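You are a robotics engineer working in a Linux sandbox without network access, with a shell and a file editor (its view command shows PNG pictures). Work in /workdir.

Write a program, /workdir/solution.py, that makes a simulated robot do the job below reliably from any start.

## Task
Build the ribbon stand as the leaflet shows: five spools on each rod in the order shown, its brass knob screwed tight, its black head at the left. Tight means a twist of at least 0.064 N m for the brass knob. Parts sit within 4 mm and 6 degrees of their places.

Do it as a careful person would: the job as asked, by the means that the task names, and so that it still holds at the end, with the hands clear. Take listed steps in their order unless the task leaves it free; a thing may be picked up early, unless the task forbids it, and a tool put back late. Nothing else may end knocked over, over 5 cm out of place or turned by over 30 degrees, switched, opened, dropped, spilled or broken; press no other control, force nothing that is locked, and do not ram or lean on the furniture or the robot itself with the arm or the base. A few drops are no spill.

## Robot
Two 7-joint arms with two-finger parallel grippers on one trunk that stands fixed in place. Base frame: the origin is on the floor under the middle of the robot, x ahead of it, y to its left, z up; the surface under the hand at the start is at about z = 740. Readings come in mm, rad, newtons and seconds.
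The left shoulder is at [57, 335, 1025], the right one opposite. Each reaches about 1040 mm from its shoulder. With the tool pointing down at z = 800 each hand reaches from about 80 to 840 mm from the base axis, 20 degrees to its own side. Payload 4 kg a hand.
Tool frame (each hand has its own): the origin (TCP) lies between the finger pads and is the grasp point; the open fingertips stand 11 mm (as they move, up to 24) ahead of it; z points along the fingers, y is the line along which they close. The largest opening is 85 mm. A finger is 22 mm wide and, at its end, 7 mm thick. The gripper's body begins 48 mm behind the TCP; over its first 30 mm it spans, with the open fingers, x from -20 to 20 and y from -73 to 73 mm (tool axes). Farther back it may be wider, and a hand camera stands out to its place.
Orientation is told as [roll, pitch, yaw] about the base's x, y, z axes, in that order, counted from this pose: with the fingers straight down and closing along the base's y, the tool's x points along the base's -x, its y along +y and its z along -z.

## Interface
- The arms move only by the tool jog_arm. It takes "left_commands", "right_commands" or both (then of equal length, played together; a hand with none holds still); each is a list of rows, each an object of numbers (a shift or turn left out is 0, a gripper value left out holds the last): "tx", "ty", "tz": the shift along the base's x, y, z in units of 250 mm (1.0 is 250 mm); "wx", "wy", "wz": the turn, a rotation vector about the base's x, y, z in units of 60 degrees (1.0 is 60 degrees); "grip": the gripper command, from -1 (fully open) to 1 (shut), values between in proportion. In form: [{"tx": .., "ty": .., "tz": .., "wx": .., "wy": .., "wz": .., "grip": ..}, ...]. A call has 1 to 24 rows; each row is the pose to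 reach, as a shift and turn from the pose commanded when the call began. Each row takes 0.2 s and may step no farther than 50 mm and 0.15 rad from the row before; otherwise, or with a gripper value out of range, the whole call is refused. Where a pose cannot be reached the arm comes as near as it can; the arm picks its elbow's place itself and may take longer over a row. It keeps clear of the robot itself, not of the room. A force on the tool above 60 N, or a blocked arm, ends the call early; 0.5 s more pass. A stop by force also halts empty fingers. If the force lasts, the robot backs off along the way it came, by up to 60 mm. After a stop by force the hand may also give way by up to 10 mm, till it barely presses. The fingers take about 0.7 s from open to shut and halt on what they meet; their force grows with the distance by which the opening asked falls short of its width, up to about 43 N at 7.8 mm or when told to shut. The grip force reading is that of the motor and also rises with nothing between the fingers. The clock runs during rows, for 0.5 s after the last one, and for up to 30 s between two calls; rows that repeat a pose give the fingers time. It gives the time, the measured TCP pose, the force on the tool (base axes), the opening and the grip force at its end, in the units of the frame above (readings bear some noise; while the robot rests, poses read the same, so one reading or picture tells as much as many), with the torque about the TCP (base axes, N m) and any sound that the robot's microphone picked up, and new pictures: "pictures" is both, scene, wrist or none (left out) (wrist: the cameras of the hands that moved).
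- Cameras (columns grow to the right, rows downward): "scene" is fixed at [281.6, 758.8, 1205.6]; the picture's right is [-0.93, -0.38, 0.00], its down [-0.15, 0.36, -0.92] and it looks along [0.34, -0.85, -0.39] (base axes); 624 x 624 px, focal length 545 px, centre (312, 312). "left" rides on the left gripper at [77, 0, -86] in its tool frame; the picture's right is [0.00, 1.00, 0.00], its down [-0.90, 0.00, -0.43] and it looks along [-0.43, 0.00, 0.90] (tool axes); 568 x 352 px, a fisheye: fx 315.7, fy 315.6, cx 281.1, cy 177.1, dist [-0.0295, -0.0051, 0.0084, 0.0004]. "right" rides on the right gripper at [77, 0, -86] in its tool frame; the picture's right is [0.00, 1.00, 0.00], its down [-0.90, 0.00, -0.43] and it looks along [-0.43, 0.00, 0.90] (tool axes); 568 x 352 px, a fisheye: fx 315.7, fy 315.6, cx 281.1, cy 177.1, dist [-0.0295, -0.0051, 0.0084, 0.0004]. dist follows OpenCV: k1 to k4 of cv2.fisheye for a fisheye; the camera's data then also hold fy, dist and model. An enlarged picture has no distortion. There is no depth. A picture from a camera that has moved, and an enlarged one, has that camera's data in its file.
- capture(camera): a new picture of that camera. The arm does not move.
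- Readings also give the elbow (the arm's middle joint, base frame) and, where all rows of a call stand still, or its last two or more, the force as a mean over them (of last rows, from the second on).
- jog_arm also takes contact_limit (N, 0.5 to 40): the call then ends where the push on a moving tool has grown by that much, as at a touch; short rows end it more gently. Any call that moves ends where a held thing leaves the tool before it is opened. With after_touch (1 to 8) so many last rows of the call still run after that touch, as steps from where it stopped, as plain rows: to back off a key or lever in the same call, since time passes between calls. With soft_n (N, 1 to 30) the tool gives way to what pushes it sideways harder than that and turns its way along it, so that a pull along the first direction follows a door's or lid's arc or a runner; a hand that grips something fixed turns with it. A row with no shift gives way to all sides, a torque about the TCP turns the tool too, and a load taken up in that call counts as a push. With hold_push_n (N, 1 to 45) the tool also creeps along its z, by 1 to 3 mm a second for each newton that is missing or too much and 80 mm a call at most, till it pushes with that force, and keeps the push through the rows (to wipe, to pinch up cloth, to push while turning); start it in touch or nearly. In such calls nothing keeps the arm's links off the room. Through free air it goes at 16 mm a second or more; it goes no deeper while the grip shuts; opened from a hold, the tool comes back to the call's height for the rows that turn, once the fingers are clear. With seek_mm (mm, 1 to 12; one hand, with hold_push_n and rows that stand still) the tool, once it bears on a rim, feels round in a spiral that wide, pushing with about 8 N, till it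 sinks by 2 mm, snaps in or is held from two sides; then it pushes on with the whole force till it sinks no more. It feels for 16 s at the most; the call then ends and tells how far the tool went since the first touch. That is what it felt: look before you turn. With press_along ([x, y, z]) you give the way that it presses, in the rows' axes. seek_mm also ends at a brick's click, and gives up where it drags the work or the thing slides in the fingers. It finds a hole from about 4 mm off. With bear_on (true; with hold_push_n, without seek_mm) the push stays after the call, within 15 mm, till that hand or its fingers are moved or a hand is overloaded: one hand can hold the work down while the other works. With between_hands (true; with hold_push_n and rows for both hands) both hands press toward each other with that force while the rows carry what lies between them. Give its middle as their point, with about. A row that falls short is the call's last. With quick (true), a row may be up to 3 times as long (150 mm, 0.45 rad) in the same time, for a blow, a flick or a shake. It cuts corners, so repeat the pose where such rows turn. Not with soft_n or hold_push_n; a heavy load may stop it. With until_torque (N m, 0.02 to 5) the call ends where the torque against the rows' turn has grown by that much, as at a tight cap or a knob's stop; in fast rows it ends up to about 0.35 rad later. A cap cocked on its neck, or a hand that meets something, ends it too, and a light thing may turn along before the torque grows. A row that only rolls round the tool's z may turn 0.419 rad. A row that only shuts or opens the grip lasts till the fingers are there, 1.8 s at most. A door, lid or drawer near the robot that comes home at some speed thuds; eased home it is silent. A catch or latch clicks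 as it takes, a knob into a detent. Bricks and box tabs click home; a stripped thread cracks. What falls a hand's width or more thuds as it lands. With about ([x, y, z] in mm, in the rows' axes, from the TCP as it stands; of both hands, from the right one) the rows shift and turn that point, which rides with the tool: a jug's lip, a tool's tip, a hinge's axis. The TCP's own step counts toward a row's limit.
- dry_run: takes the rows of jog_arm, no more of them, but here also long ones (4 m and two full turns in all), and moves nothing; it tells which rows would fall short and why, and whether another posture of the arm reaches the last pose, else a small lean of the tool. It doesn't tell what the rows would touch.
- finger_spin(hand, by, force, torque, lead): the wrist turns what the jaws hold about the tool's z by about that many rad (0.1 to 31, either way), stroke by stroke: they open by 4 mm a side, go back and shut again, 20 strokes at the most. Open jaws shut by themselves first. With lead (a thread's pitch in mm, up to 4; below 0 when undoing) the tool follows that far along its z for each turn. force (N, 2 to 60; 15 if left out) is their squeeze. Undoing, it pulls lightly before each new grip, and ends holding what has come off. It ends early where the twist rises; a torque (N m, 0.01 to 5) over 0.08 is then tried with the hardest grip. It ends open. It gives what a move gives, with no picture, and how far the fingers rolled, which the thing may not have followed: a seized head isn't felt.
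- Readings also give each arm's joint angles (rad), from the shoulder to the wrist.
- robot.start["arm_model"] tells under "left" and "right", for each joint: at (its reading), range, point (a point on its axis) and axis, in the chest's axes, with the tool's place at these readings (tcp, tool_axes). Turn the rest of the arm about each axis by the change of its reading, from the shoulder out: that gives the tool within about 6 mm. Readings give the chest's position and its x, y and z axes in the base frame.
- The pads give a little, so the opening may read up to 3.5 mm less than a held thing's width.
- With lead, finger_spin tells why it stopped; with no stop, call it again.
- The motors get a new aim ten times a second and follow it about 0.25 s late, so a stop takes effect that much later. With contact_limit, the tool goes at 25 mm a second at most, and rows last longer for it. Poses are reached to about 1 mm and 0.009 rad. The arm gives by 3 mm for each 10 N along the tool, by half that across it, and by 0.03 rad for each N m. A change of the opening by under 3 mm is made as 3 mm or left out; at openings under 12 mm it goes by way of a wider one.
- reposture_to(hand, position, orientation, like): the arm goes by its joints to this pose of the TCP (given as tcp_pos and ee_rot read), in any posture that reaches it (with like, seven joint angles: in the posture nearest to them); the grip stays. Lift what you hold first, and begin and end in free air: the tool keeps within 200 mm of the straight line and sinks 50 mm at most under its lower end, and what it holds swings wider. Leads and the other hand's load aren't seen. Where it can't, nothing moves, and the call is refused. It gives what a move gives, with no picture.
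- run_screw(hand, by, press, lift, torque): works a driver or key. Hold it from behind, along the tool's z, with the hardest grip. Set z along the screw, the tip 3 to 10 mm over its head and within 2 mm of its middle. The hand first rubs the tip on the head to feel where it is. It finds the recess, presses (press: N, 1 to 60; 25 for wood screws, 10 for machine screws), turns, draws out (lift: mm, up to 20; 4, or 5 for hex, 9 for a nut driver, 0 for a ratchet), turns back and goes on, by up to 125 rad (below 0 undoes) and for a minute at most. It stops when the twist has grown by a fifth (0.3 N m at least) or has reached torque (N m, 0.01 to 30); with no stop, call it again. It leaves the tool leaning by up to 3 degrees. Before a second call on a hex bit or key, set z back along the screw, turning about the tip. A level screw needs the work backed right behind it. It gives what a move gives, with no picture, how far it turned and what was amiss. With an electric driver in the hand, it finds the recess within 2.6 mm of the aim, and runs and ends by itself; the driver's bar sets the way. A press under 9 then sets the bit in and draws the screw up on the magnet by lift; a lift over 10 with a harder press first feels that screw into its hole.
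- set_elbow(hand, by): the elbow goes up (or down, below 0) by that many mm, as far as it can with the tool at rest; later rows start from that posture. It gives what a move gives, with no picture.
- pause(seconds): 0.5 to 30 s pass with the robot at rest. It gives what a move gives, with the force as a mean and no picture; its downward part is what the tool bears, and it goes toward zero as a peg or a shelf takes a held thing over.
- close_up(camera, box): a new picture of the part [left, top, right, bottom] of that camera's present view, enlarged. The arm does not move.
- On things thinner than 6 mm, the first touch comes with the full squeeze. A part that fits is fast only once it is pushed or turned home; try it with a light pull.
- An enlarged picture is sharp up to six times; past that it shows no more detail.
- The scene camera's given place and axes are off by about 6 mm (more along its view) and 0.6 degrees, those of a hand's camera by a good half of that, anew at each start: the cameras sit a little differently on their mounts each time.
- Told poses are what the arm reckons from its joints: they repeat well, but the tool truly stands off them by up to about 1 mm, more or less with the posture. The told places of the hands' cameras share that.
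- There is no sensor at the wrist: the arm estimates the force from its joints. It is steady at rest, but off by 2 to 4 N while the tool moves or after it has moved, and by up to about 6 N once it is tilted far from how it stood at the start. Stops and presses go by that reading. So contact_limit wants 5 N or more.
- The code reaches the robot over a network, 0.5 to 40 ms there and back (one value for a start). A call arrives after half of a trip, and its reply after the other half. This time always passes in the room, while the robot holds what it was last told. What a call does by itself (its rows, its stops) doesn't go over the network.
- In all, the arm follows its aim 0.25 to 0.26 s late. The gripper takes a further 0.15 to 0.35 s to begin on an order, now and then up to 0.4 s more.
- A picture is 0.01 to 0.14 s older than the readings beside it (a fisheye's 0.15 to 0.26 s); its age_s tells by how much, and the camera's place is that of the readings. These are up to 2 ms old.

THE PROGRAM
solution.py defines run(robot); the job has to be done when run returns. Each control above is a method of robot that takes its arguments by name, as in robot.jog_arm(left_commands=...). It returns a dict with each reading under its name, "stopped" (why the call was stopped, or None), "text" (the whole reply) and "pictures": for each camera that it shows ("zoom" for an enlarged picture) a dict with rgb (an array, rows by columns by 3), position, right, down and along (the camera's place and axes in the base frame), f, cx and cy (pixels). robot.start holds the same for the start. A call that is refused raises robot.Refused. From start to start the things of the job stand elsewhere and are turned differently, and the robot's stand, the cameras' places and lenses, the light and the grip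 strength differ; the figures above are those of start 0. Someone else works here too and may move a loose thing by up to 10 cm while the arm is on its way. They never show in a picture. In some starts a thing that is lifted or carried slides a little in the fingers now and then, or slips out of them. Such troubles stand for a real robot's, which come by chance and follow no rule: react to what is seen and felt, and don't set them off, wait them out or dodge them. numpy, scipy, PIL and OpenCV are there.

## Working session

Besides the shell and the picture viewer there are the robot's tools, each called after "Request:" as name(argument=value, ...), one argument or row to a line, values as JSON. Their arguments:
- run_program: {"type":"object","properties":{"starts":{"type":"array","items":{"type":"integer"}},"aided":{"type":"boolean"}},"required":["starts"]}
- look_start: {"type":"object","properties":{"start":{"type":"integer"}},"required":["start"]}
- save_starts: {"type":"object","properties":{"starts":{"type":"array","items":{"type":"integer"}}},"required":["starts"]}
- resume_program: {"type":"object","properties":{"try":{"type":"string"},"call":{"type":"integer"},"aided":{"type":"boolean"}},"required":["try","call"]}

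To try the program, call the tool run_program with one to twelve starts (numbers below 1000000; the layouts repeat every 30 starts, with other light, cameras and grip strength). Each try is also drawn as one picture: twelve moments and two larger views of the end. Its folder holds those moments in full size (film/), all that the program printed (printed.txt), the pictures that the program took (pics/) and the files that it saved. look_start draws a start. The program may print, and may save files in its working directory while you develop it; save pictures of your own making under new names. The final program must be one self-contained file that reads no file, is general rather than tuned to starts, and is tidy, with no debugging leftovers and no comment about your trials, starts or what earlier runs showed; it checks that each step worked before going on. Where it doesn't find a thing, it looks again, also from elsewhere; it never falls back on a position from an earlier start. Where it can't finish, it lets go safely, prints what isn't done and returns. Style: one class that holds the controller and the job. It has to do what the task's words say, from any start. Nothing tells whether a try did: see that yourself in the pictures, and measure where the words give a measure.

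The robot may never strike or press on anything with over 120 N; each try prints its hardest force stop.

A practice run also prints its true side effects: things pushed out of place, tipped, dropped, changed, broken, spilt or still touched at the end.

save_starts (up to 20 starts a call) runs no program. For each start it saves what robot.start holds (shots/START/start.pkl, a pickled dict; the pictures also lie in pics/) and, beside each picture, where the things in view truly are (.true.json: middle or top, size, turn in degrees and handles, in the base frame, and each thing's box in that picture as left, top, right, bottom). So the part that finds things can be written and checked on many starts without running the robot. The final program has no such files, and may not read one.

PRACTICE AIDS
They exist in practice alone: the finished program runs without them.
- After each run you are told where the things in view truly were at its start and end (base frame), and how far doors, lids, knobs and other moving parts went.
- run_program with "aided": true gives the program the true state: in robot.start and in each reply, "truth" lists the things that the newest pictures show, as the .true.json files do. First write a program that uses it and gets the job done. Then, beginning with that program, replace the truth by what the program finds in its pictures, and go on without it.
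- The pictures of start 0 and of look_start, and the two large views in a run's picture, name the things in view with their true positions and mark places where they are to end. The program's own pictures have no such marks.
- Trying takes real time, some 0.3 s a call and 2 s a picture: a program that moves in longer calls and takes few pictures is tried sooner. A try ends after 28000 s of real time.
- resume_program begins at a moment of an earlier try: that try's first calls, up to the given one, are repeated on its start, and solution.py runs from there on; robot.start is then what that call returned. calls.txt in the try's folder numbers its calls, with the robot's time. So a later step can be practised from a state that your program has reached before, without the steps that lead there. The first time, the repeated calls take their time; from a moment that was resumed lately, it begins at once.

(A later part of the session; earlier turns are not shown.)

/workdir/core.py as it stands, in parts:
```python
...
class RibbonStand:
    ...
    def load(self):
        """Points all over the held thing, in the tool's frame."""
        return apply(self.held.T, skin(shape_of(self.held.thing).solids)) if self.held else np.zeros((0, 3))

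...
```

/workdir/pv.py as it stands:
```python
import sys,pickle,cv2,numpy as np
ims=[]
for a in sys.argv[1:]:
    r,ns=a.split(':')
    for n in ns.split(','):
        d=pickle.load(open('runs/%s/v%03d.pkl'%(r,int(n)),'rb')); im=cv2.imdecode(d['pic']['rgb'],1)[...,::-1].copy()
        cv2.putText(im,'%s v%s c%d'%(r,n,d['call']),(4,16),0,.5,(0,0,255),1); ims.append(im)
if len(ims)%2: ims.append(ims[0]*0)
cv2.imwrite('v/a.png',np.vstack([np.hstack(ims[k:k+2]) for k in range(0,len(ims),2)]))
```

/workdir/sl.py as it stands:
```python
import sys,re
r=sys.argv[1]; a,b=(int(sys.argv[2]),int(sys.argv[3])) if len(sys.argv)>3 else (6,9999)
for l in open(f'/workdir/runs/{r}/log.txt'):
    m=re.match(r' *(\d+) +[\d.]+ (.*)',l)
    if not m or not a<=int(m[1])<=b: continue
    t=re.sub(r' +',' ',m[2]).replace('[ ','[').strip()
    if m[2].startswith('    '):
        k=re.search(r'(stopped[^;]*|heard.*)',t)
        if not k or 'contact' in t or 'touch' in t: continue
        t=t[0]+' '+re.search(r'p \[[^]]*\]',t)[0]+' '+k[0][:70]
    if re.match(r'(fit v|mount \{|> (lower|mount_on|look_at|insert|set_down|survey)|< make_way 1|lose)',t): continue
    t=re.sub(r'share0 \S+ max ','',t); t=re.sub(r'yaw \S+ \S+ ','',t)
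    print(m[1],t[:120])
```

Request:
run_program(
  starts=[60,61,63,64,65,66,68,69,70,71,72,73],
  aided=true,
)

```text
start 60: the program ran to its end; ended at 963 s after 397 calls; force stops 0; side effects: none; picture: runs/035_start60/film.png
truly, at the start (base frame, mm): stand base middle [716.0, -28.0, 749.0], turned -80.0 degrees; side panel middle [685.0, 185.0, 815.0], turned -97.0 degrees; side panel middle [677.0, 125.0, 815.0], turned -97.0 degrees; spool rod middle [535.0, 53.0, 816.0], turned -79.0 degrees; red ribbon spool middle [717.0, -296.0, 751.0], turned 94.0 degrees; orange ribbon spool middle [770.0, -183.0, 751.0], turned -104.0 degrees; yellow ribbon spool middle [540.0, -334.0, 751.0], turned -88.0 degrees; green ribbon spool middle [571.0, -127.0, 751.0], turned -73.0 degrees; teal ribbon spool middle [496.0, -418.0, 751.0], turned 79.0 degrees; spool rod middle [487.0, 131.0, 816.0], turned -101.0 degrees; black ribbon spool middle [586.0, -246.0, 751.0], turned -65.0 degrees; blue ribbon spool middle [478.0, -185.0, 751.0], turned -131.0 degrees; purple ribbon spool middle [756.0, 323.0, 751.0], turned -103.0 degrees; pink ribbon spool middle [638.0, -352.0, 751.0], turned 89.0 degrees; white ribbon spool middle [732.0, -388.0, 751.0], turned -37.0 degrees; brass knob middle [577.0, 198.0, 754.0], turned 92.0 degrees
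truly, at the end (base frame, mm): stand base middle [716.0, -28.0, 749.0], turned -80.0 degrees; side panel middle [728.0, -94.0, 810.0], turned -79.0 degrees; side panel middle [704.0, 38.0, 810.0], turned -80.0 degrees; spool rod middle [675.0, -26.0, 808.0], turned 11.0 degrees; red ribbon spool middle [668.0, 10.0, 807.0], turned -169.0 degrees; orange ribbon spool middle [672.0, -11.0, 807.0], turned 11.0 degrees; yellow ribbon spool middle [676.0, -33.0, 807.0], turned -169.0 degrees; green ribbon spool middle [681.0, -58.0, 807.0], turned -168.0 degrees; teal ribbon spool middle [685.0, -81.0, 807.0], turned 12.0 degrees; spool rod middle [753.0, -11.0, 862.0], turned 10.0 degrees; black ribbon spool middle [747.0, 25.0, 861.0], turned -170.0 degrees; blue ribbon spool middle [750.0, 4.0, 861.0], turned -170.0 degrees; purple ribbon spool middle [755.0, -22.0, 860.0], turned 11.0 degrees; pink ribbon spool middle [759.0, -44.0, 860.0], turned -169.0 degrees; white ribbon spool middle [763.0, -66.0, 860.0], turned 29.0 degrees; brass knob middle [690.0, -106.0, 808.0], turned 11.0 degrees
98 the green spool doesn't go down the rod
calls 397 clock 962.8

start 61: the program ran to its end; ended at 965 s after 390 calls; force stops 0; side effects: none; picture: runs/035_start61/film.png
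truly, at the start (base frame, mm): stand base middle [597.0, -13.0, 749.0], turned 89.0 degrees; side panel middle [759.0, 90.0, 815.0], turned -85.0 degrees; side panel middle [764.0, 30.0, 815.0], turned -85.0 degrees; spool rod middle [464.0, 165.0, 816.0], turned -88.0 degrees; red ribbon spool middle [782.0, -305.0, 751.0], turned 141.0 degrees; orange ribbon spool middle [738.0, -169.0, 751.0], turned 129.0 degrees; yellow ribbon spool middle [554.0, -243.0, 751.0], turned -179.0 degrees; green ribbon spool middle [751.0, -55.0, 751.0], turned 160.0 degrees; teal ribbon spool middle [536.0, -389.0, 751.0], turned 78.0 degrees; spool rod middle [646.0, 217.0, 816.0], turned -30.0 degrees; black ribbon spool middle [667.0, -304.0, 751.0], turned -62.0 degrees; blue ribbon spool middle [464.0, -68.0, 751.0], turned 163.0 degrees; purple ribbon spool middle [764.0, 260.0, 751.0], turned 5.0 degrees; pink ribbon spool middle [597.0, -476.0, 751.0], turned -167.0 degrees; white ribbon spool middle [734.0, -441.0, 751.0], turned -31.0 degrees; brass knob middle [565.0, 183.0, 754.0], turned 122.0 degrees
truly, at the end (base frame, mm): stand base middle [535.0, 28.0, 749.0], turned 149.0 degrees; side panel middle [478.0, 62.0, 810.0], turned 149.0 degrees; side panel middle [593.0, -7.0, 810.0], turned 149.0 degrees; spool rod middle [563.0, 56.0, 808.0], turned 59.0 degrees; red ribbon spool middle [595.0, 38.0, 807.0], turned 59.0 degrees; orange ribbon spool middle [576.0, 49.0, 807.0], turned -121.0 degrees; yellow ribbon spool middle [554.0, 62.0, 807.0], turned 59.0 degrees; green ribbon spool middle [534.0, 74.0, 807.0], turned 59.0 degrees; teal ribbon spool middle [515.0, 85.0, 807.0], turned 59.0 degrees; spool rod middle [523.0, -12.0, 862.0], turned 59.0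 degrees; black ribbon spool middle [554.0, -31.0, 861.0], turned 59.0 degrees; blue ribbon spool middle [535.0, -20.0, 861.0], turned -121.0 degrees; purple ribbon spool middle [513.0, -6.0, 860.0], turned -122.0 degrees; pink ribbon spool middle [493.0, 5.0, 860.0], turned -121.0 degrees; white ribbon spool middle [475.0, 17.0, 860.0], turned -121.0 degrees; brass knob middle [453.0, 30.0, 862.0], turned -121.0 degrees
47 the red isn't where it was
calls 390 clock 965.0

start 63: the program ran to its end; ended at 950 s after 383 calls; force stops 0; side effects: none; picture: runs/035_start63/film.png
truly, at the start (base frame, mm): stand base middle [563.0, -20.0, 749.0], turned 60.0 degrees; side panel middle [772.0, 172.0, 815.0], turned -103.0 degrees; side panel middle [758.0, 114.0, 815.0], turned -103.0 degrees; spool rod middle [612.0, 144.0, 816.0], turned -34.0 degrees; red ribbon spool middle [769.0, -258.0, 751.0], turned -52.0 degrees; orange ribbon spool middle [744.0, -86.0, 751.0], turned 98.0 degrees; yellow ribbon spool middle [477.0, -279.0, 751.0], turned -95.0 degrees; green ribbon spool middle [661.0, -195.0, 751.0], turned -97.0 degrees; teal ribbon spool middle [548.0, -389.0, 751.0], turned -112.0 degrees; spool rod middle [537.0, 207.0, 816.0], turned 13.0 degrees; black ribbon spool middle [655.0, -296.0, 751.0], turned -64.0 degrees; blue ribbon spool middle [572.0, -253.0, 751.0], turned 87.0 degrees; purple ribbon spool middle [712.0, 408.0, 751.0], turned -110.0 degrees; pink ribbon spool middle [635.0, -419.0, 751.0], turned -171.0 degrees; white ribbon spool middle [723.0, -413.0, 751.0], turned 34.0 degrees; brass knob middle [545.0, 391.0, 754.0], turned 46.0 degrees
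truly, at the end (base frame, mm): stand base middle [564.0, -21.0, 749.0], turned 100.0 degrees; side panel middle [552.0, 45.0, 810.0], turned 99.0 degrees; side panel middle [575.0, -87.0, 810.0], turned 99.0 degrees; spool rod middle [525.0, -37.0, 862.0], turned 9.0 degrees; red ribbon spool middle [610.0, -60.0, 807.0], turned 10.0 degrees; orange ribbon spool middle [607.0, -38.0, 806.0], turned 10.0 degrees; yellow ribbon spool middle [602.0, -13.0, 806.0], turned -170.0 degrees; green ribbon spool middle [599.0, 9.0, 806.0], turned 10.0 degrees; teal ribbon spool middle [595.0, 32.0, 806.0], turned -170.0 degrees; spool rod middle [604.0, -24.0, 808.0], turned 10.0 degrees; black ribbon spool middle [531.0, -73.0, 861.0], turned -170.0 degrees; blue ribbon spool middle [528.0, -52.0, 861.0], turned 9.0 degrees; purple ribbon spool middle [524.0, -26.0, 861.0], turned 10.0 degrees; pink ribbon spool middle [520.0, -5.0, 861.0], turned -170.0 degrees; white ribbon spool middle [516.0, 18.0, 861.0], turned 9.0 degrees; brass knob middle [590.0, 56.0, 808.0], turned -170.0 degrees
calls 383 clock 949.5

start 64: the program ran to its end; ended at 906 s after 362 calls; force stops 0; side effects: none; picture: runs/035_start64/film.png
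truly, at the start (base frame, mm): stand base middle [595.0, 8.0, 749.0], turned 148.0 degrees; side panel middle [712.0, 268.0, 815.0], turned -94.0 degrees; side panel middle [708.0, 208.0, 815.0], turned -94.0 degrees; spool rod middle [513.0, 206.0, 816.0], turned 71.0 degrees; red ribbon spool middle [674.0, -309.0, 751.0], turned -40.0 degrees; orange ribbon spool middle [717.0, -201.0, 751.0], turned -68.0 degrees; yellow ribbon spool middle [403.0, -236.0, 751.0], turned -162.0 degrees; green ribbon spool middle [572.0, -182.0, 751.0], turned 176.0 degrees; teal ribbon spool middle [474.0, -363.0, 751.0], turned 30.0 degrees; spool rod middle [588.0, 217.0, 816.0], turned -67.0 degrees; black ribbon spool middle [533.0, -260.0, 751.0], turned -99.0 degrees; blue ribbon spool middle [418.0, -131.0, 751.0], turned -59.0 degrees; purple ribbon spool middle [869.0, 243.0, 751.0], turned 163.0 degrees; pink ribbon spool middle [554.0, -365.0, 751.0], turned 3.0 degrees; white ribbon spool middle [673.0, -420.0, 751.0], turned 5.0 degrees; brass knob middle [451.0, 375.0, 754.0], turned -8.0 degrees
truly, at the end (base frame, mm): stand base middle [596.0, 8.0, 749.0], turned 149.0 degrees; side panel middle [539.0, 43.0, 810.0], turned 149.0 degrees; side panel middle [653.0, -27.0, 810.0], turned 149.0 degrees; spool rod middle [583.0, -32.0, 862.0], turned 58.0 degrees; red ribbon spool middle [656.0, 18.0, 807.0], turned 59.0 degrees; orange ribbon spool middle [637.0, 29.0, 806.0], turned -136.0 degrees; yellow ribbon spool middle [615.0, 43.0, 806.0], turned 59.0 degrees; green ribbon spool middle [596.0, 54.0, 806.0], turned -121.0 degrees; teal ribbon spool middle [577.0, 66.0, 806.0], turned 59.0 degrees; spool rod middle [625.0, 37.0, 808.0], turned 59.0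 degrees; black ribbon spool middle [615.0, -51.0, 861.0], turned 58.0 degrees; blue ribbon spool middle [596.0, -39.0, 861.0], turned 59.0 degrees; purple ribbon spool middle [574.0, -26.0, 861.0], turned 59.0 degrees; pink ribbon spool middle [555.0, -14.0, 861.0], turned 59.0 degrees; white ribbon spool middle [536.0, -3.0, 860.0], turned 58.0 degrees; brass knob middle [514.0, 11.0, 862.0], turned 58.0 degrees
calls 362 clock 905.8

start 65: the program ran to its end; ended at 951 s after 373 calls; force stops 0; side effects: none; picture: runs/035_start65/film.png
truly, at the start (base frame, mm): stand base middle [630.0, -1.0, 749.0], turned 5.0 degrees; side panel middle [777.0, 251.0, 815.0], turned -85.0 degrees; side panel middle [782.0, 191.0, 815.0], turned -85.0 degrees; spool rod middle [458.0, 200.0, 816.0], turned 144.0 degrees; red ribbon spool middle [739.0, -283.0, 751.0], turned -78.0 degrees; orange ribbon spool middle [754.0, -143.0, 751.0], turned -128.0 degrees; yellow ribbon spool middle [481.0, -251.0, 751.0], turned 169.0 degrees; green ribbon spool middle [601.0, -143.0, 751.0], turned -111.0 degrees; teal ribbon spool middle [477.0, -401.0, 751.0], turned 114.0 degrees; spool rod middle [665.0, 141.0, 816.0], turned 119.0 degrees; black ribbon spool middle [625.0, -231.0, 751.0], turned -99.0 degrees; blue ribbon spool middle [457.0, -55.0, 751.0], turned 15.0 degrees; purple ribbon spool middle [714.0, 365.0, 751.0], turned -122.0 degrees; pink ribbon spool middle [639.0, -344.0, 751.0], turned -110.0 degrees; white ribbon spool middle [601.0, -473.0, 751.0], turned 161.0 degrees; brass knob middle [559.0, 371.0, 754.0], turned -175.0 degrees
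truly, at the end (base frame, mm): stand base middle [630.0, -1.0, 749.0], turned 6.0 degrees; side panel middle [563.0, -8.0, 810.0], turned 6.0 degrees; side panel middle [697.0, 6.0, 810.0], turned 6.0 degrees; spool rod middle [616.0, 38.0, 862.0], turned 96.0 degrees; red ribbon spool middle [589.0, -46.0, 807.0], turned 96.0 degrees; orange ribbon spool middle [611.0, -44.0, 807.0], turned 96.0 degrees; yellow ribbon spool middle [637.0, -41.0, 807.0], turned -84.0 degrees; green ribbon spool middle [659.0, -39.0, 807.0], turned 96.0 degrees; teal ribbon spool middle [681.0, -36.0, 807.0], turned 96.0 degrees; spool rod middle [625.0, -42.0, 808.0], turned 96.0 degrees; black ribbon spool middle [580.0, 34.0, 861.0], turned -85.0 degrees; blue ribbon spool middle [601.0, 37.0, 861.0], turned 96.0 degrees; purple ribbon spool middle [628.0, 39.0, 860.0], turned -84.0 degrees; pink ribbon spool middle [650.0, 41.0, 860.0], turned -84.0 degrees; white ribbon spool middle [672.0, 43.0, 860.0], turned 96.0 degrees; brass knob middle [697.0, 46.0, 862.0], turned -84.0 degrees
80 the green isn't where it was
calls 373 clock 950.5

start 66: the program ran to its end; ended at 372 s after 122 calls; force stops 0; side effects: none; picture: runs/035_start66/film.png
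truly, at the start (base frame, mm): stand base middle [646.0, 1.0, 749.0], turned 169.0 degrees; side panel middle [723.0, 226.0, 815.0], turned -89.0 degrees; side panel middle [725.0, 166.0, 815.0], turned -89.0 degrees; spool rod middle [470.0, 9.0, 816.0], turned 46.0 degrees; red ribbon spool middle [756.0, -151.0, 751.0], turned -53.0 degrees; orange ribbon spool middle [668.0, -144.0, 751.0], turned -84.0 degrees; yellow ribbon spool middle [439.0, -190.0, 751.0], turned -158.0 degrees; green ribbon spool middle [550.0, -167.0, 751.0], turned -64.0 degrees; teal ribbon spool middle [480.0, -281.0, 751.0], turned 30.0 degrees; spool rod middle [443.0, 132.0, 816.0], turned -19.0 degrees; black ribbon spool middle [682.0, -279.0, 751.0], turned -85.0 degrees; blue ribbon spool middle [461.0, -105.0, 751.0], turned 176.0 degrees; purple ribbon spool middle [693.0, 314.0, 751.0], turned -4.0 degrees; pink ribbon spool middle [503.0, -372.0, 751.0], turned -86.0 degrees; white ribbon spool middle [662.0, -403.0, 751.0], turned -90.0 degrees; brass knob middle [485.0, 191.0, 754.0], turned -120.0 degrees
truly, at the end (base frame, mm): stand base middle [646.0, 1.0, 749.0], turned 169.0 degrees; side panel middle [723.0, 226.0, 815.0], turned -89.0 degrees; side panel middle [725.0, 166.0, 815.0], turned -89.0 degrees; spool rod middle [470.0, 9.0, 816.0], turned 46.0 degrees; red ribbon spool middle [756.0, -151.0, 751.0], turned -53.0 degrees; orange ribbon spool middle [668.0, -144.0, 751.0], turned -84.0 degrees; yellow ribbon spool middle [439.0, -190.0, 751.0], turned -158.0 degrees; green ribbon spool middle [550.0, -167.0, 751.0], turned -64.0 degrees; teal ribbon spool middle [480.0, -281.0, 751.0], turned 30.0 degrees; spool rod middle [443.0, 132.0, 816.0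], turned -19.0 degrees; black ribbon spool middle [682.0, -279.0, 751.0], turned -85.0 degrees; blue ribbon spool middle [461.0, -105.0, 751.0], turned 176.0 degrees; purple ribbon spool middle [693.0, 314.0, 751.0], turned -4.0 degrees; pink ribbon spool middle [503.0, -372.0, 751.0], turned -86.0 degrees; white ribbon spool middle [662.0, -403.0, 751.0], turned -90.0 degrees; brass knob middle [485.0, 191.0, 754.0], turned -120.0 degrees
24 the base is nowhere to be seen
34 the base is nowhere to be seen
44 the base is nowhere to be seen
56 the base is nowhere to be seen
68 the base is nowhere to be seen
Stopped, as the base is nowhere to be seen. Not done: setting the left panel, setting the right panel, choosing the front rod, threading the red spool, threading the orange spool, threading the yellow spool, threading the green spool, threading the teal spool, starting the knob on the front rod, tightening the knob on the front rod, laying the front rod into its notches, choosing the rear rod, threading the black spool, threading the blue spool, threading the purple spool, threading the pink spool, threading the white spool, starting the knob on the rear rod, tightening the knob on the rear rod, laying the rear rod into its notches.
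calls 122 clock 371.9

start 68: the program ran to its end; ended at 1096 s after 428 calls; force stops 0; side effects: none; picture: runs/035_start68/film.png
truly, at the start (base frame, mm): stand base middle [537.0, -83.0, 749.0], turned 76.0 degrees; side panel middle [739.0, 115.0, 815.0], turned -83.0 degrees; side panel middle [746.0, 55.0, 815.0], turned -83.0 degrees; spool rod middle [501.0, 79.0, 816.0], turned 121.0 degrees; red ribbon spool middle [722.0, -405.0, 751.0], turned -67.0 degrees; orange ribbon spool middle [679.0, -279.0, 751.0], turned 63.0 degrees; yellow ribbon spool middle [414.0, -398.0, 751.0], turned -141.0 degrees; green ribbon spool middle [593.0, -254.0, 751.0], turned -20.0 degrees; teal ribbon spool middle [472.0, -493.0, 751.0], turned -73.0 degrees; spool rod middle [569.0, 137.0, 816.0], turned 89.0 degrees; black ribbon spool middle [536.0, -390.0, 751.0], turned -163.0 degrees; blue ribbon spool middle [469.0, -273.0, 751.0], turned 146.0 degrees; purple ribbon spool middle [707.0, 211.0, 751.0], turned -85.0 degrees; pink ribbon spool middle [582.0, -494.0, 751.0], turned -160.0 degrees; white ribbon spool middle [808.0, -384.0, 751.0], turned 14.0 degrees; brass knob middle [563.0, 265.0, 754.0], turned -169.0 degrees
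truly, at the end (base frame, mm): stand base middle [537.0, -83.0, 749.0], turned 76.0 degrees; side panel middle [554.0, -18.0, 810.0], turned 76.0 degrees; side panel middle [522.0, -148.0, 810.0], turned 76.0 degrees; spool rod middle [497.0, -83.0, 862.0], turned 166.0 degrees; red ribbon spool middle [565.0, -138.0, 807.0], turned -14.0 degrees; orange ribbon spool middle [570.0, -116.0, 807.0], turned -14.0 degrees; yellow ribbon spool middle [576.0, -90.0, 807.0], turned -14.0 degrees; green ribbon spool middle [581.0, -69.0, 807.0], turned -14.0 degrees; teal ribbon spool middle [587.0, -48.0, 807.0], turned -14.0 degrees; spool rod middle [574.0, -102.0, 808.0], turned -14.0 degrees; black ribbon spool middle [488.0, -118.0, 861.0], turned 166.0 degrees; blue ribbon spool middle [493.0, -97.0, 861.0], turned -14.0 degrees; purple ribbon spool middle [499.0, -71.0, 861.0], turned 166.0 degrees; pink ribbon spool middle [505.0, -50.0, 860.0], turned -14.0 degrees; white ribbon spool middle [510.0, -28.0, 860.0], turned 166.0 degrees; brass knob middle [593.0, -23.0, 808.0], turned 166.0 degrees
41 the red isn't where it was
197 the front rod isn't where it was
calls 428 clock 1096.3

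start 69: the program ran to its end; ended at 927 s after 373 calls; force stops 0; side effects: none; picture: runs/035_start69/film.png
truly, at the start (base frame, mm): stand base middle [532.0, 19.0, 749.0], turned -6.0 degrees; side panel middle [582.0, 220.0, 815.0], turned -76.0 degrees; side panel middle [596.0, 162.0, 815.0], turned -76.0 degrees; spool rod middle [435.0, 147.0, 816.0], turned 74.0 degrees; red ribbon spool middle [766.0, -334.0, 751.0], turned 128.0 degrees; orange ribbon spool middle [625.0, -184.0, 751.0], turned -50.0 degrees; yellow ribbon spool middle [367.0, -200.0, 751.0], turned 153.0 degrees; green ribbon spool middle [536.0, -144.0, 751.0], turned -90.0 degrees; teal ribbon spool middle [382.0, -357.0, 751.0], turned -62.0 degrees; spool rod middle [393.0, 236.0, 816.0], turned -127.0 degrees; black ribbon spool middle [475.0, -277.0, 751.0], turned -75.0 degrees; blue ribbon spool middle [452.0, -127.0, 751.0], turned -76.0 degrees; purple ribbon spool middle [570.0, 417.0, 751.0], turned -129.0 degrees; pink ribbon spool middle [522.0, -359.0, 751.0], turned -78.0 degrees; white ribbon spool middle [623.0, -283.0, 751.0], turned -86.0 degrees; brass knob middle [401.0, 349.0, 754.0], turned -145.0 degrees
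truly, at the end (base frame, mm): stand base middle [533.0, 20.0, 749.0], turned -6.0 degrees; side panel middle [599.0, 12.0, 810.0], turned -6.0 degrees; side panel middle [466.0, 27.0, 810.0], turned -6.0 degrees; spool rod middle [518.0, -19.0, 808.0], turned 84.0 degrees; red ribbon spool middle [481.0, -15.0, 807.0], turned 84.0 degrees; orange ribbon spool middle [503.0, -17.0, 807.0], turned 83.0 degrees; yellow ribbon spool middle [529.0, -20.0, 806.0], turned 83.0 degrees; green ribbon spool middle [551.0, -23.0, 806.0], turned 83.0 degrees; teal ribbon spool middle [574.0, -26.0, 806.0], turned -97.0 degrees; spool rod middle [528.0, 60.0, 862.0], turned 83.0 degrees; black ribbon spool middle [491.0, 64.0, 861.0], turned 83.0 degrees; blue ribbon spool middle [513.0, 62.0, 861.0], turned 83.0 degrees; purple ribbon spool middle [540.0, 58.0, 861.0], turned -97.0 degrees; pink ribbon spool middle [562.0, 56.0, 861.0], turned -97.0 degrees; white ribbon spool middle [584.0, 54.0, 861.0], turned -96.0 degrees; brass knob middle [609.0, 51.0, 862.0], turned 83.0 degrees
calls 373 clock 926.9

start 70: the program ran to its end; ended at 899 s after 361 calls; force stops 0; side effects: none; picture: runs/035_start70/film.png
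truly, at the start (base frame, mm): stand base middle [496.0, -118.0, 749.0], turned -7.0 degrees; side panel middle [748.0, -28.0, 815.0], turned -101.0 degrees; side panel middle [736.0, -87.0, 815.0], turned -101.0 degrees; spool rod middle [563.0, 47.0, 816.0], turned -165.0 degrees; red ribbon spool middle [670.0, -420.0, 751.0], turned -90.0 degrees; orange ribbon spool middle [696.0, -283.0, 751.0], turned 73.0 degrees; yellow ribbon spool middle [491.0, -386.0, 751.0], turned 123.0 degrees; green ribbon spool middle [590.0, -273.0, 751.0], turned -113.0 degrees; teal ribbon spool middle [423.0, -521.0, 751.0], turned 159.0 degrees; spool rod middle [404.0, 90.0, 816.0], turned -161.0 degrees; black ribbon spool middle [576.0, -415.0, 751.0], turned -89.0 degrees; blue ribbon spool middle [431.0, -255.0, 751.0], turned 84.0 degrees; purple ribbon spool middle [696.0, 146.0, 751.0], turned 89.0 degrees; pink ribbon spool middle [536.0, -532.0, 751.0], turned -57.0 degrees; white ribbon spool middle [744.0, -494.0, 751.0], turned -91.0 degrees; brass knob middle [460.0, 298.0, 754.0], turned 111.0 degrees
truly, at the end (base frame, mm): stand base middle [496.0, -118.0, 749.0], turned -7.0 degrees; side panel middle [563.0, -126.0, 810.0], turned -7.0 degrees; side panel middle [430.0, -109.0, 810.0], turned -7.0 degrees; spool rod middle [482.0, -157.0, 808.0], turned 82.0 degrees; red ribbon spool middle [446.0, -152.0, 807.0], turned -97.0 degrees; orange ribbon spool middle [468.0, -155.0, 807.0], turned 83.0 degrees; yellow ribbon spool middle [494.0, -158.0, 806.0], turned 82.0 degrees; green ribbon spool middle [516.0, -161.0, 806.0], turned -97.0 degrees; teal ribbon spool middle [538.0, -164.0, 806.0], turned 82.0 degrees; spool rod middle [492.0, -76.0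, 862.0], turned 83.0 degrees; black ribbon spool middle [456.0, -72.0, 861.0], turned -97.0 degrees; blue ribbon spool middle [477.0, -75.0, 861.0], turned 82.0 degrees; purple ribbon spool middle [503.0, -78.0, 861.0], turned 82.0 degrees; pink ribbon spool middle [525.0, -81.0, 861.0], turned 82.0 degrees; white ribbon spool middle [548.0, -84.0, 861.0], turned 82.0 degrees; brass knob middle [573.0, -87.0, 862.0], turned -97.0 degrees
calls 361 clock 899.4

start 71: the program ran to its end; ended at 880 s after 362 calls; force stops 0; side effects: none; picture: runs/035_start71/film.png
truly, at the start (base frame, mm): stand base middle [603.0, 2.0, 749.0], turned -4.0 degrees; side panel middle [707.0, 233.0, 815.0], turned -79.0 degrees; side panel middle [718.0, 174.0, 815.0], turned -79.0 degrees; spool rod middle [579.0, 159.0, 816.0], turned -44.0 degrees; red ribbon spool middle [744.0, -278.0, 751.0], turned 2.0 degrees; orange ribbon spool middle [794.0, -43.0, 751.0], turned -150.0 degrees; yellow ribbon spool middle [540.0, -235.0, 751.0], turned 9.0 degrees; green ribbon spool middle [724.0, -136.0, 751.0], turned -36.0 degrees; teal ribbon spool middle [455.0, -342.0, 751.0], turned -110.0 degrees; spool rod middle [534.0, 242.0, 816.0], turned 6.0 degrees; black ribbon spool middle [659.0, -253.0, 751.0], turned -86.0 degrees; blue ribbon spool middle [604.0, -154.0, 751.0], turned -13.0 degrees; purple ribbon spool middle [701.0, 354.0, 751.0], turned 27.0 degrees; pink ribbon spool middle [663.0, -402.0, 751.0], turned -94.0 degrees; white ribbon spool middle [826.0, -385.0, 751.0], turned 27.0 degrees; brass knob middle [608.0, 355.0, 754.0], turned -166.0 degrees
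truly, at the end (base frame, mm): stand base middle [603.0, 2.0, 749.0], turned -4.0 degrees; side panel middle [536.0, 7.0, 810.0], turned -4.0 degrees; side panel middle [670.0, -3.0, 810.0], turned -4.0 degrees; spool rod middle [596.0, 43.0, 862.0], turned -94.0 degrees; red ribbon spool middle [554.0, -35.0, 807.0], turned -94.0 degrees; orange ribbon spool middle [576.0, -36.0, 806.0], turned 86.0 degrees; yellow ribbon spool middle [602.0, -38.0, 806.0], turned -94.0 degrees; green ribbon spool middle [624.0, -40.0, 806.0], turned -94.0 degrees; teal ribbon spool middle [647.0, -41.0, 806.0], turned 86.0 degrees; spool rod middle [591.0, -37.0, 808.0], turned -94.0 degrees; black ribbon spool middle [559.0, 45.0, 861.0], turned -94.0 degrees; blue ribbon spool middle [581.0, 44.0, 861.0], turned 86.0 degrees; purple ribbon spool middle [607.0, 42.0, 861.0], turned -94.0 degrees; pink ribbon spool middle [630.0, 41.0, 861.0], turned -95.0 degrees; white ribbon spool middle [652.0, 39.0, 861.0], turned -94.0 degrees; brass knob middle [672.0, -43.0, 808.0], turned -94.0 degrees
calls 362 clock 880.0

start 72: the program ran to its end; ended at 1006 s after 414 calls; force stops 0; side effects: none; picture: runs/035_start72/film.png
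truly, at the start (base frame, mm): stand base middle [570.0, 7.0, 749.0], turned -157.0 degrees; side panel middle [633.0, 243.0, 815.0], turned -81.0 degrees; side panel middle [642.0, 183.0, 815.0], turned -81.0 degrees; spool rod middle [428.0, 185.0, 816.0], turned 99.0 degrees; red ribbon spool middle [620.0, -270.0, 751.0], turned -90.0 degrees; orange ribbon spool middle [697.0, -196.0, 751.0], turned 103.0 degrees; yellow ribbon spool middle [405.0, -270.0, 751.0], turned 63.0 degrees; green ribbon spool middle [594.0, -173.0, 751.0], turned 50.0 degrees; teal ribbon spool middle [415.0, -408.0, 751.0], turned 121.0 degrees; spool rod middle [412.0, 248.0, 816.0], turned -163.0 degrees; black ribbon spool middle [495.0, -283.0, 751.0], turned 136.0 degrees; blue ribbon spool middle [400.0, -112.0, 751.0], turned -87.0 degrees; purple ribbon spool middle [661.0, 363.0, 751.0], turned -175.0 degrees; pink ribbon spool middle [549.0, -456.0, 751.0], turned -179.0 degrees; white ribbon spool middle [745.0, -308.0, 751.0], turned 84.0 degrees; brass knob middle [480.0, 304.0, 754.0], turned 7.0 degrees
truly, at the end (base frame, mm): stand base middle [570.0, 7.0, 749.0], turned -157.0 degrees; side panel middle [509.0, -20.0, 810.0], turned -157.0 degrees; side panel middle [632.0, 33.0, 810.0], turned -157.0 degrees; spool rod middle [563.0, 47.0, 808.0], turned 114.0 degrees; red ribbon spool middle [597.0, 62.0, 807.0], turned -66.0 degrees; orange ribbon spool middle [577.0, 53.0, 807.0], turned -66.0 degrees; yellow ribbon spool middle [552.0, 43.0, 807.0], turned -66.0 degrees; green ribbon spool middle [532.0, 34.0, 807.0], turned 114.0 degrees; teal ribbon spool middle [512.0, 25.0, 807.0], turned -66.0 degrees; spool rod middle [594.0, -26.0, 862.0],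 turned 113.0 degrees; black ribbon spool middle [628.0, -12.0, 861.0], turned -67.0 degrees; blue ribbon spool middle [608.0, -21.0, 861.0], turned 113.0 degrees; purple ribbon spool middle [583.0, -31.0, 861.0], turned -67.0 degrees; pink ribbon spool middle [563.0, -40.0, 861.0], turned -67.0 degrees; white ribbon spool middle [543.0, -49.0, 861.0], turned 113.0 degrees; brass knob middle [520.0, -58.0, 862.0], turned 113.0 degrees
47 the red slipped out of the fingers
250 the blue isn't where it was
calls 414 clock 1005.6

start 73: the program ran to its end; ended at 894 s after 356 calls; force stops 0; side effects: none; picture: runs/035_start73/film.png
truly, at the start (base frame, mm): stand base middle [611.0, -96.0, 749.0], turned -168.0 degrees; side panel middle [698.0, 239.0, 815.0], turned -116.0 degrees; side panel middle [672.0, 185.0, 815.0], turned -116.0 degrees; spool rod middle [563.0, 78.0, 816.0], turned -55.0 degrees; red ribbon spool middle [780.0, -347.0, 751.0], turned -100.0 degrees; orange ribbon spool middle [715.0, -251.0, 751.0], turned -80.0 degrees; yellow ribbon spool middle [478.0, -398.0, 751.0], turned 88.0 degrees; green ribbon spool middle [618.0, -239.0, 751.0], turned -96.0 degrees; teal ribbon spool middle [476.0, -500.0, 751.0], turned 29.0 degrees; spool rod middle [634.0, 44.0, 816.0], turned 118.0 degrees; black ribbon spool middle [619.0, -361.0, 751.0], turned -116.0 degrees; blue ribbon spool middle [524.0, -250.0, 751.0], turned 104.0 degrees; purple ribbon spool middle [711.0, 354.0, 751.0], turned 23.0 degrees; pink ribbon spool middle [583.0, -467.0, 751.0], turned -135.0 degrees; white ribbon spool middle [764.0, -462.0, 751.0], turned -107.0 degrees; brass knob middle [530.0, 184.0, 754.0], turned 63.0 degrees
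truly, at the end (base frame, mm): stand base middle [611.0, -96.0, 749.0], turned -168.0 degrees; side panel middle [677.0, -83.0, 810.0], turned -169.0 degrees; side panel middle [546.0, -110.0, 810.0], turned -168.0 degrees; spool rod middle [612.0, -55.0, 808.0], turned 102.0 degrees; red ribbon spool middle [648.0, -47.0, 807.0], turned -78.0 degrees; orange ribbon spool middle [627.0, -52.0, 807.0], turned 102.0 degrees; yellow ribbon spool middle [601.0, -57.0, 807.0], turned 102.0 degrees; green ribbon spool middle [579.0, -62.0, 807.0], turned -78.0 degrees; teal ribbon spool middle [557.0, -66.0, 807.0], turned -79.0 degrees; spool rod middle [630.0, -134.0, 862.0], turned 101.0 degrees; black ribbon spool middle [666.0, -127.0, 861.0], turned 102.0 degrees; blue ribbon spool middle [645.0, -131.0, 861.0], turned -78.0 degrees; purple ribbon spool middle [619.0, -136.0, 861.0], turned 101.0 degrees; pink ribbon spool middle [597.0, -141.0, 861.0], turned -79.0 degrees; white ribbon spool middle [575.0, -145.0, 861.0], turned -79.0 degrees; brass knob middle [551.0, -150.0, 862.0], turned 102.0 degrees
calls 356 clock 894.3
```

```bash
cd /workdir; head -c 1500 <(python3 sl.py 035_start66); grep mount runs/035_start66/log.txt | head -2; python3 pv.py 035_start66:0,1,2,3,4,5,6,7; cat t1.py
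```

```text
9 detect [('base', None, None), ('knob', [484, 191, 740], 1.0)]
14 detect [('base', None, None)]
19 detect [('base', None, None)]
24 detect [('base', None, None)]
24 SETBACK the base is nowhere to be seen
29 detect [('base', None, None)]
34 detect [('base', None, None)]
34 SETBACK the base is nowhere to be seen
39 detect [('base', None, None)]
44 detect [('base', None, None)]
44 SETBACK the base is nowhere to be seen
50 detect [('base', None, None)]
56 detect [('base', None, None)]
56 SETBACK the base is nowhere to be seen
62 detect [('base', None, None)]
68 detect [('base', None, None)]
68 SETBACK the base is nowhere to be seen
73 detect [('base', None, None)]
78 detect [('base', None, None)]
78 SETBACK the base is nowhere to be seen
83 detect [('base', None, None)]
88 detect [('base', None, None)]
88 SETBACK the base is nowhere to be seen
93 detect [('base', None, None)]
98 detect [('base', None, None)]
98 SETBACK the base is nowhere to be seen
103 detect [('base', None, None)]
108 detect [('base', None, None)]
108 SETBACK the base is nowhere to be seen
114 detect [('base', None, None)]
120 detect [('base', None, None)]
120 SETBACK the base is nowhere to be seen
120 > release
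122 END real 646
   4   14.1 mount {'left': (array([1. , 0.6, 7.3]), array([ 2.5,  3.4, -5.7])), 'right': (array([-0.4,  2.7,  6.7]), array([ 0.4,  5.9, -1.6]))}
  24   86.9 > mount_on base panel . .
from off import *
import sys
for n in [0,1,2,3,4,5,6,8,9,10,13,14]:
    o,V=survey(n); t0=time.time(); o.calibrate(V); o.find_leaflet(V); t1=time.time(); o.detect(V)
    tru=[(t['name'],)+truthT(t) for t in layout(n)]; out=[]
    for t in o.things:
        if t.T is None: out.append('!!'+t.name); continue
        d=min([(apart(t.T,U),nm,kk,U) for nm,kk,U in tru if kk==t.kind and (kk!='spool' or nm.split()[0]==t.name)]+[(999,)],key=lambda e:e[0])
        out.append('%s%.1f(%.2f)'%(t.name[:2],d[0],o.fit(V,shape_of(t),t.T,(1,1,0,0,0,0))[1]))
    print(n,round(t1-t0,1),round(time.time()-t1,1),' '.join(out))
```

View /workdir/v/a.png

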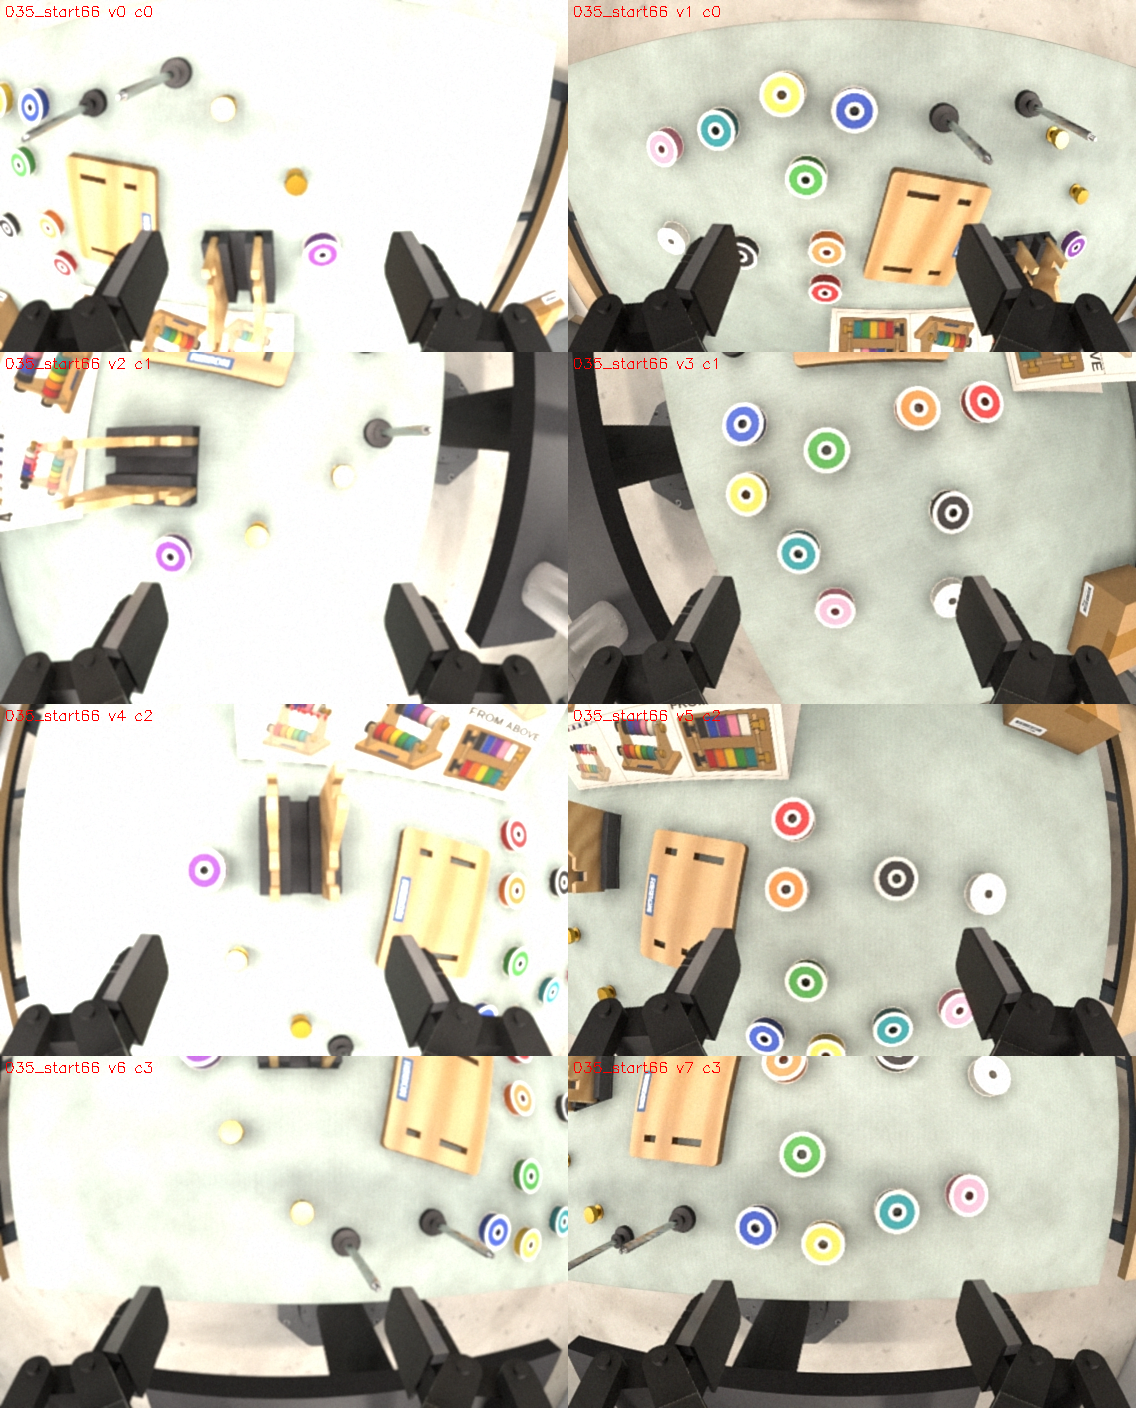

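```bash
cd /workdir && ls shots | tr '\n' ' '; python3 - <<'E'
import pickle,glob,numpy as np,cv2
seen={}
for d in sorted(glob.glob('runs/0[23]*')):
    n=int(d.split('start')[1])
    fs=sorted(glob.glob(d+'/v*.pkl'))
    if len(fs)>8 and n not in seen:
        try: m=pickle.load(open(fs[7],'rb'))['mat']; seen[n]=m
        except Exception as e: pass
print()
for n in sorted(seen): print(n,{h[0]:np.int_(v).tolist() for h,v in seen[n].items()},end=' | ')
E
```

```text
0 1 10 11 12 13 14 15 16 17 18 19 2 3 4 5 6 7 8 9 
0 {'l': [206, 206, 194], 'r': [196, 212, 213]} | 1 {'l': [167, 174, 168], 'r': [187, 193, 185]} | 2 {'l': [158, 179, 176], 'r': [184, 199, 193]} | 3 {'l': [164, 175, 168], 'r': [181, 193, 185]} | 4 {'l': [93, 99, 90], 'r': [173, 182, 167]} | 5 {'l': [172, 190, 185], 'r': [190, 214, 211]} | 6 {'l': [164, 174, 174], 'r': [191, 197, 196]} | 7 {'l': [156, 163, 151], 'r': [177, 187, 172]} | 8 {'l': [181, 190, 188], 'r': [169, 181, 179]} | 9 {'l': [207, 215, 200], 'r': [201, 201, 180]} | 10 {'l': [167, 168, 161], 'r': [179, 196, 196]} | 11 {'l': [193, 191, 174], 'r': [171, 174, 159]} | 12 {'l': [171, 181, 172], 'r': [167, 182, 176]} | 13 {'l': [190, 198, 180], 'r': [165, 189, 185]} | 14 {'l': [221, 228, 214], 'r': [220, 223, 206]} | 16 {'l': [184, 185, 178], 'r': [190, 201, 195]} | 17 {'l': [169, 179, 170], 'r': [179, 179, 164]} | 18 {'l': [177, 189, 176], 'r': [177, 176, 161]} | 19 {'l': [177, 200, 199], 'r': [194, 217, 213]} | 30 {'l': [216, 220, 211], 'r': [185, 188, 180]} | 31 {'l': [202, 200, 185], 'r': [196, 205, 194]} | 32 {'l': [183, 197, 195], 'r': [167, 179, 175]} | 33 {'l': [184, 185, 170], 'r': [213, 216, 199]} | 34 {'l': [193, 187, 167], 'r': [176, 179, 167]} | 35 {'l': [173, 180, 167], 'r': [206, 204, 180]} | 36 {'l': [204, 205, 191], 'r': [195, 201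, 187]} | 37 {'l': [169, 185, 184], 'r': [179, 180, 170]} | 38 {'l': [181, 194, 180], 'r': [190, 202, 191]} | 39 {'l': [201, 193, 172], 'r': [196, 212, 207]} | 40 {'l': [164, 171, 157], 'r': [157, 164, 156]} | 41 {'l': [208, 209, 198], 'r': [212, 214, 205]} | 42 {'l': [192, 199, 185], 'r': [210, 221, 209]} | 43 {'l': [179, 185, 172], 'r': [161, 169, 156]} | 44 {'l': [188, 207, 198], 'r': [173, 189, 183]} | 45 {'l': [194, 203, 196], 'r': [196, 207, 201]} | 46 {'l': [193, 203, 193], 'r': [187, 196, 188]} | 47 {'l': [179, 185, 172], 'r': [204, 220, 210]} | 48 {'l': [219, 226, 212], 'r': [173, 188, 181]} | 49 {'l': [201, 207, 197], 'r': [194, 202, 191]} | 60 {'l': [213, 225, 217], 'r': [210, 233, 231]} | 61 {'l': [200, 205, 184], 'r': [193, 196, 173]} | 62 {'l': [198, 195, 186], 'r': [184, 198, 192]} | 63 {'l': [173, 196, 192], 'r': [178, 201, 201]} | 64 {'l': [188, 207, 207], 'r': [180, 197, 198]} | 65 {'l': [183, 192, 185], 'r': [212, 221, 219]} | 66 {'l': [254, 254, 253], 'r': [224, 226, 207]} | 67 {'l': [174, 185, 179], 'r': [189, 207, 208]} | 68 {'l': [177, 188, 179], 'r': [193, 205, 196]} | 69 {'l': [168, 169, 158], 'r': [166, 183, 179]} | 70 {'l': [207, 221, 211], 'r': [178, 186, 175]} | 71 {'l': [140, 149, 139], 'r': [170, 184, 176]} | 72 {'l': [187, 194, 181], 'r': [198, 207, 187]} | 73 {'l': [175, 179, 166], 'r': [197, 194, 176]} | 
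```

Request:
save_starts(
  starts=[90,91,92,93,94,95,96,97,98,99,100,101,102,103,104,105,106,107,108,109],
)

```text
shots/90: start.pkl, pics/000_scene.true.json, pics/000_right.true.json, pics/000_left.true.json
shots/91: start.pkl, pics/000_scene.true.json, pics/000_right.true.json, pics/000_left.true.json
shots/92: start.pkl, pics/000_scene.true.json, pics/000_right.true.json, pics/000_left.true.json
shots/93: start.pkl, pics/000_scene.true.json, pics/000_right.true.json, pics/000_left.true.json
shots/94: start.pkl, pics/000_scene.true.json, pics/000_right.true.json, pics/000_left.true.json
shots/95: start.pkl, pics/000_scene.true.json, pics/000_right.true.json, pics/000_left.true.json
shots/96: start.pkl, pics/000_scene.true.json, pics/000_right.true.json, pics/000_left.true.json
shots/97: start.pkl, pics/000_scene.true.json, pics/000_right.true.json, pics/000_left.true.json
shots/98: start.pkl, pics/000_scene.true.json, pics/000_right.true.json, pics/000_left.true.json
shots/99: start.pkl, pics/000_scene.true.json, pics/000_right.true.json, pics/000_left.true.json
shots/100: start.pkl, pics/000_scene.true.json, pics/000_right.true.json, pics/000_left.true.json
shots/101: start.pkl, pics/000_scene.true.json, pics/000_right.true.json, pics/000_left.true.json
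shots/102: start.pkl, pics/000_scene.true.json, pics/000_right.true.json, pics/000_left.true.json
shots/103: start.pkl, pics/000_scene.true.json, pics/000_right.true.json, pics/000_left.true.json
shots/104: start.pkl, pics/000_scene.true.json, pics/000_right.true.json, pics/000_left.true.json
shots/105: start.pkl, pics/000_scene.true.json, pics/000_right.true.json, pics/000_left.true.json
shots/106: start.pkl, pics/000_scene.true.json, pics/000_right.true.json, pics/000_left.true.json
shots/107: start.pkl, pics/000_scene.true.json, pics/000_right.true.json, pics/000_left.true.json
shots/108: start.pkl, pics/000_scene.true.json, pics/000_right.true.json, pics/000_left.true.json
shots/109: start.pkl, pics/000_scene.true.json, pics/000_right.true.json, pics/000_left.true.json
```

Request:
save_starts(
  starts=[120,121,122,123,124,125,126,127,128,129,130,131,132,133,134,135,136,137,138,139],
)

```text
shots/120: start.pkl, pics/000_scene.true.json, pics/000_right.true.json, pics/000_left.true.json
shots/121: start.pkl, pics/000_scene.true.json, pics/000_right.true.json, pics/000_left.true.json
shots/122: start.pkl, pics/000_scene.true.json, pics/000_right.true.json, pics/000_left.true.json
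shots/123: start.pkl, pics/000_scene.true.json, pics/000_right.true.json, pics/000_left.true.json
shots/124: start.pkl, pics/000_scene.true.json, pics/000_right.true.json, pics/000_left.true.json
shots/125: start.pkl, pics/000_scene.true.json, pics/000_right.true.json, pics/000_left.true.json
shots/126: start.pkl, pics/000_scene.true.json, pics/000_right.true.json, pics/000_left.true.json
shots/127: start.pkl, pics/000_scene.true.json, pics/000_right.true.json, pics/000_left.true.json
shots/128: start.pkl, pics/000_scene.true.json, pics/000_right.true.json, pics/000_left.true.json
shots/129: start.pkl, pics/000_scene.true.json, pics/000_right.true.json, pics/000_left.true.json
shots/130: start.pkl, pics/000_scene.true.json, pics/000_right.true.json, pics/000_left.true.json
shots/131: start.pkl, pics/000_scene.true.json, pics/000_right.true.json, pics/000_left.true.json
shots/132: start.pkl, pics/000_scene.true.json, pics/000_right.true.json, pics/000_left.true.json
shots/133: start.pkl, pics/000_scene.true.json, pics/000_right.true.json, pics/000_left.true.json
shots/134: start.pkl, pics/000_scene.true.json, pics/000_right.true.json, pics/000_left.true.json
shots/135: start.pkl, pics/000_scene.true.json, pics/000_right.true.json, pics/000_left.true.json
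shots/136: start.pkl, pics/000_scene.true.json, pics/000_right.true.json, pics/000_left.true.json
shots/137: start.pkl, pics/000_scene.true.json, pics/000_right.true.json, pics/000_left.true.json
shots/138: start.pkl, pics/000_scene.true.json, pics/000_right.true.json, pics/000_left.true.json
shots/139: start.pkl, pics/000_scene.true.json, pics/000_right.true.json, pics/000_left.true.json
```

Request:
save_starts(
  starts=[150,151,152,153,154,155,156,157,158,159,160,161,162,163,164,165,166,167,168,169],
)

```text
shots/150: start.pkl, pics/000_scene.true.json, pics/000_right.true.json, pics/000_left.true.json
shots/151: start.pkl, pics/000_scene.true.json, pics/000_right.true.json, pics/000_left.true.json
shots/152: start.pkl, pics/000_scene.true.json, pics/000_right.true.json, pics/000_left.true.json
shots/153: start.pkl, pics/000_scene.true.json, pics/000_right.true.json, pics/000_left.true.json
shots/154: start.pkl, pics/000_scene.true.json, pics/000_right.true.json, pics/000_left.true.json
shots/155: start.pkl, pics/000_scene.true.json, pics/000_right.true.json, pics/000_left.true.json
shots/156: start.pkl, pics/000_scene.true.json, pics/000_right.true.json, pics/000_left.true.json
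shots/157: start.pkl, pics/000_scene.true.json, pics/000_right.true.json, pics/000_left.true.json
shots/158: start.pkl, pics/000_scene.true.json, pics/000_right.true.json, pics/000_left.true.json
shots/159: start.pkl, pics/000_scene.true.json, pics/000_right.true.json, pics/000_left.true.json
shots/160: start.pkl, pics/000_scene.true.json, pics/000_right.true.json, pics/000_left.true.json
shots/161: start.pkl, pics/000_scene.true.json, pics/000_right.true.json, pics/000_left.true.json
shots/162: start.pkl, pics/000_scene.true.json, pics/000_right.true.json, pics/000_left.true.json
shots/163: start.pkl, pics/000_scene.true.json, pics/000_right.true.json, pics/000_left.true.json
shots/164: start.pkl, pics/000_scene.true.json, pics/000_right.true.json, pics/000_left.true.json
shots/165: start.pkl, pics/000_scene.true.json, pics/000_right.true.json, pics/000_left.true.json
shots/166: start.pkl, pics/000_scene.true.json, pics/000_right.true.json, pics/000_left.true.json
shots/167: start.pkl, pics/000_scene.true.json, pics/000_right.true.json, pics/000_left.true.json
shots/168: start.pkl, pics/000_scene.true.json, pics/000_right.true.json, pics/000_left.true.json
shots/169: start.pkl, pics/000_scene.true.json, pics/000_right.true.json, pics/000_left.true.json
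```

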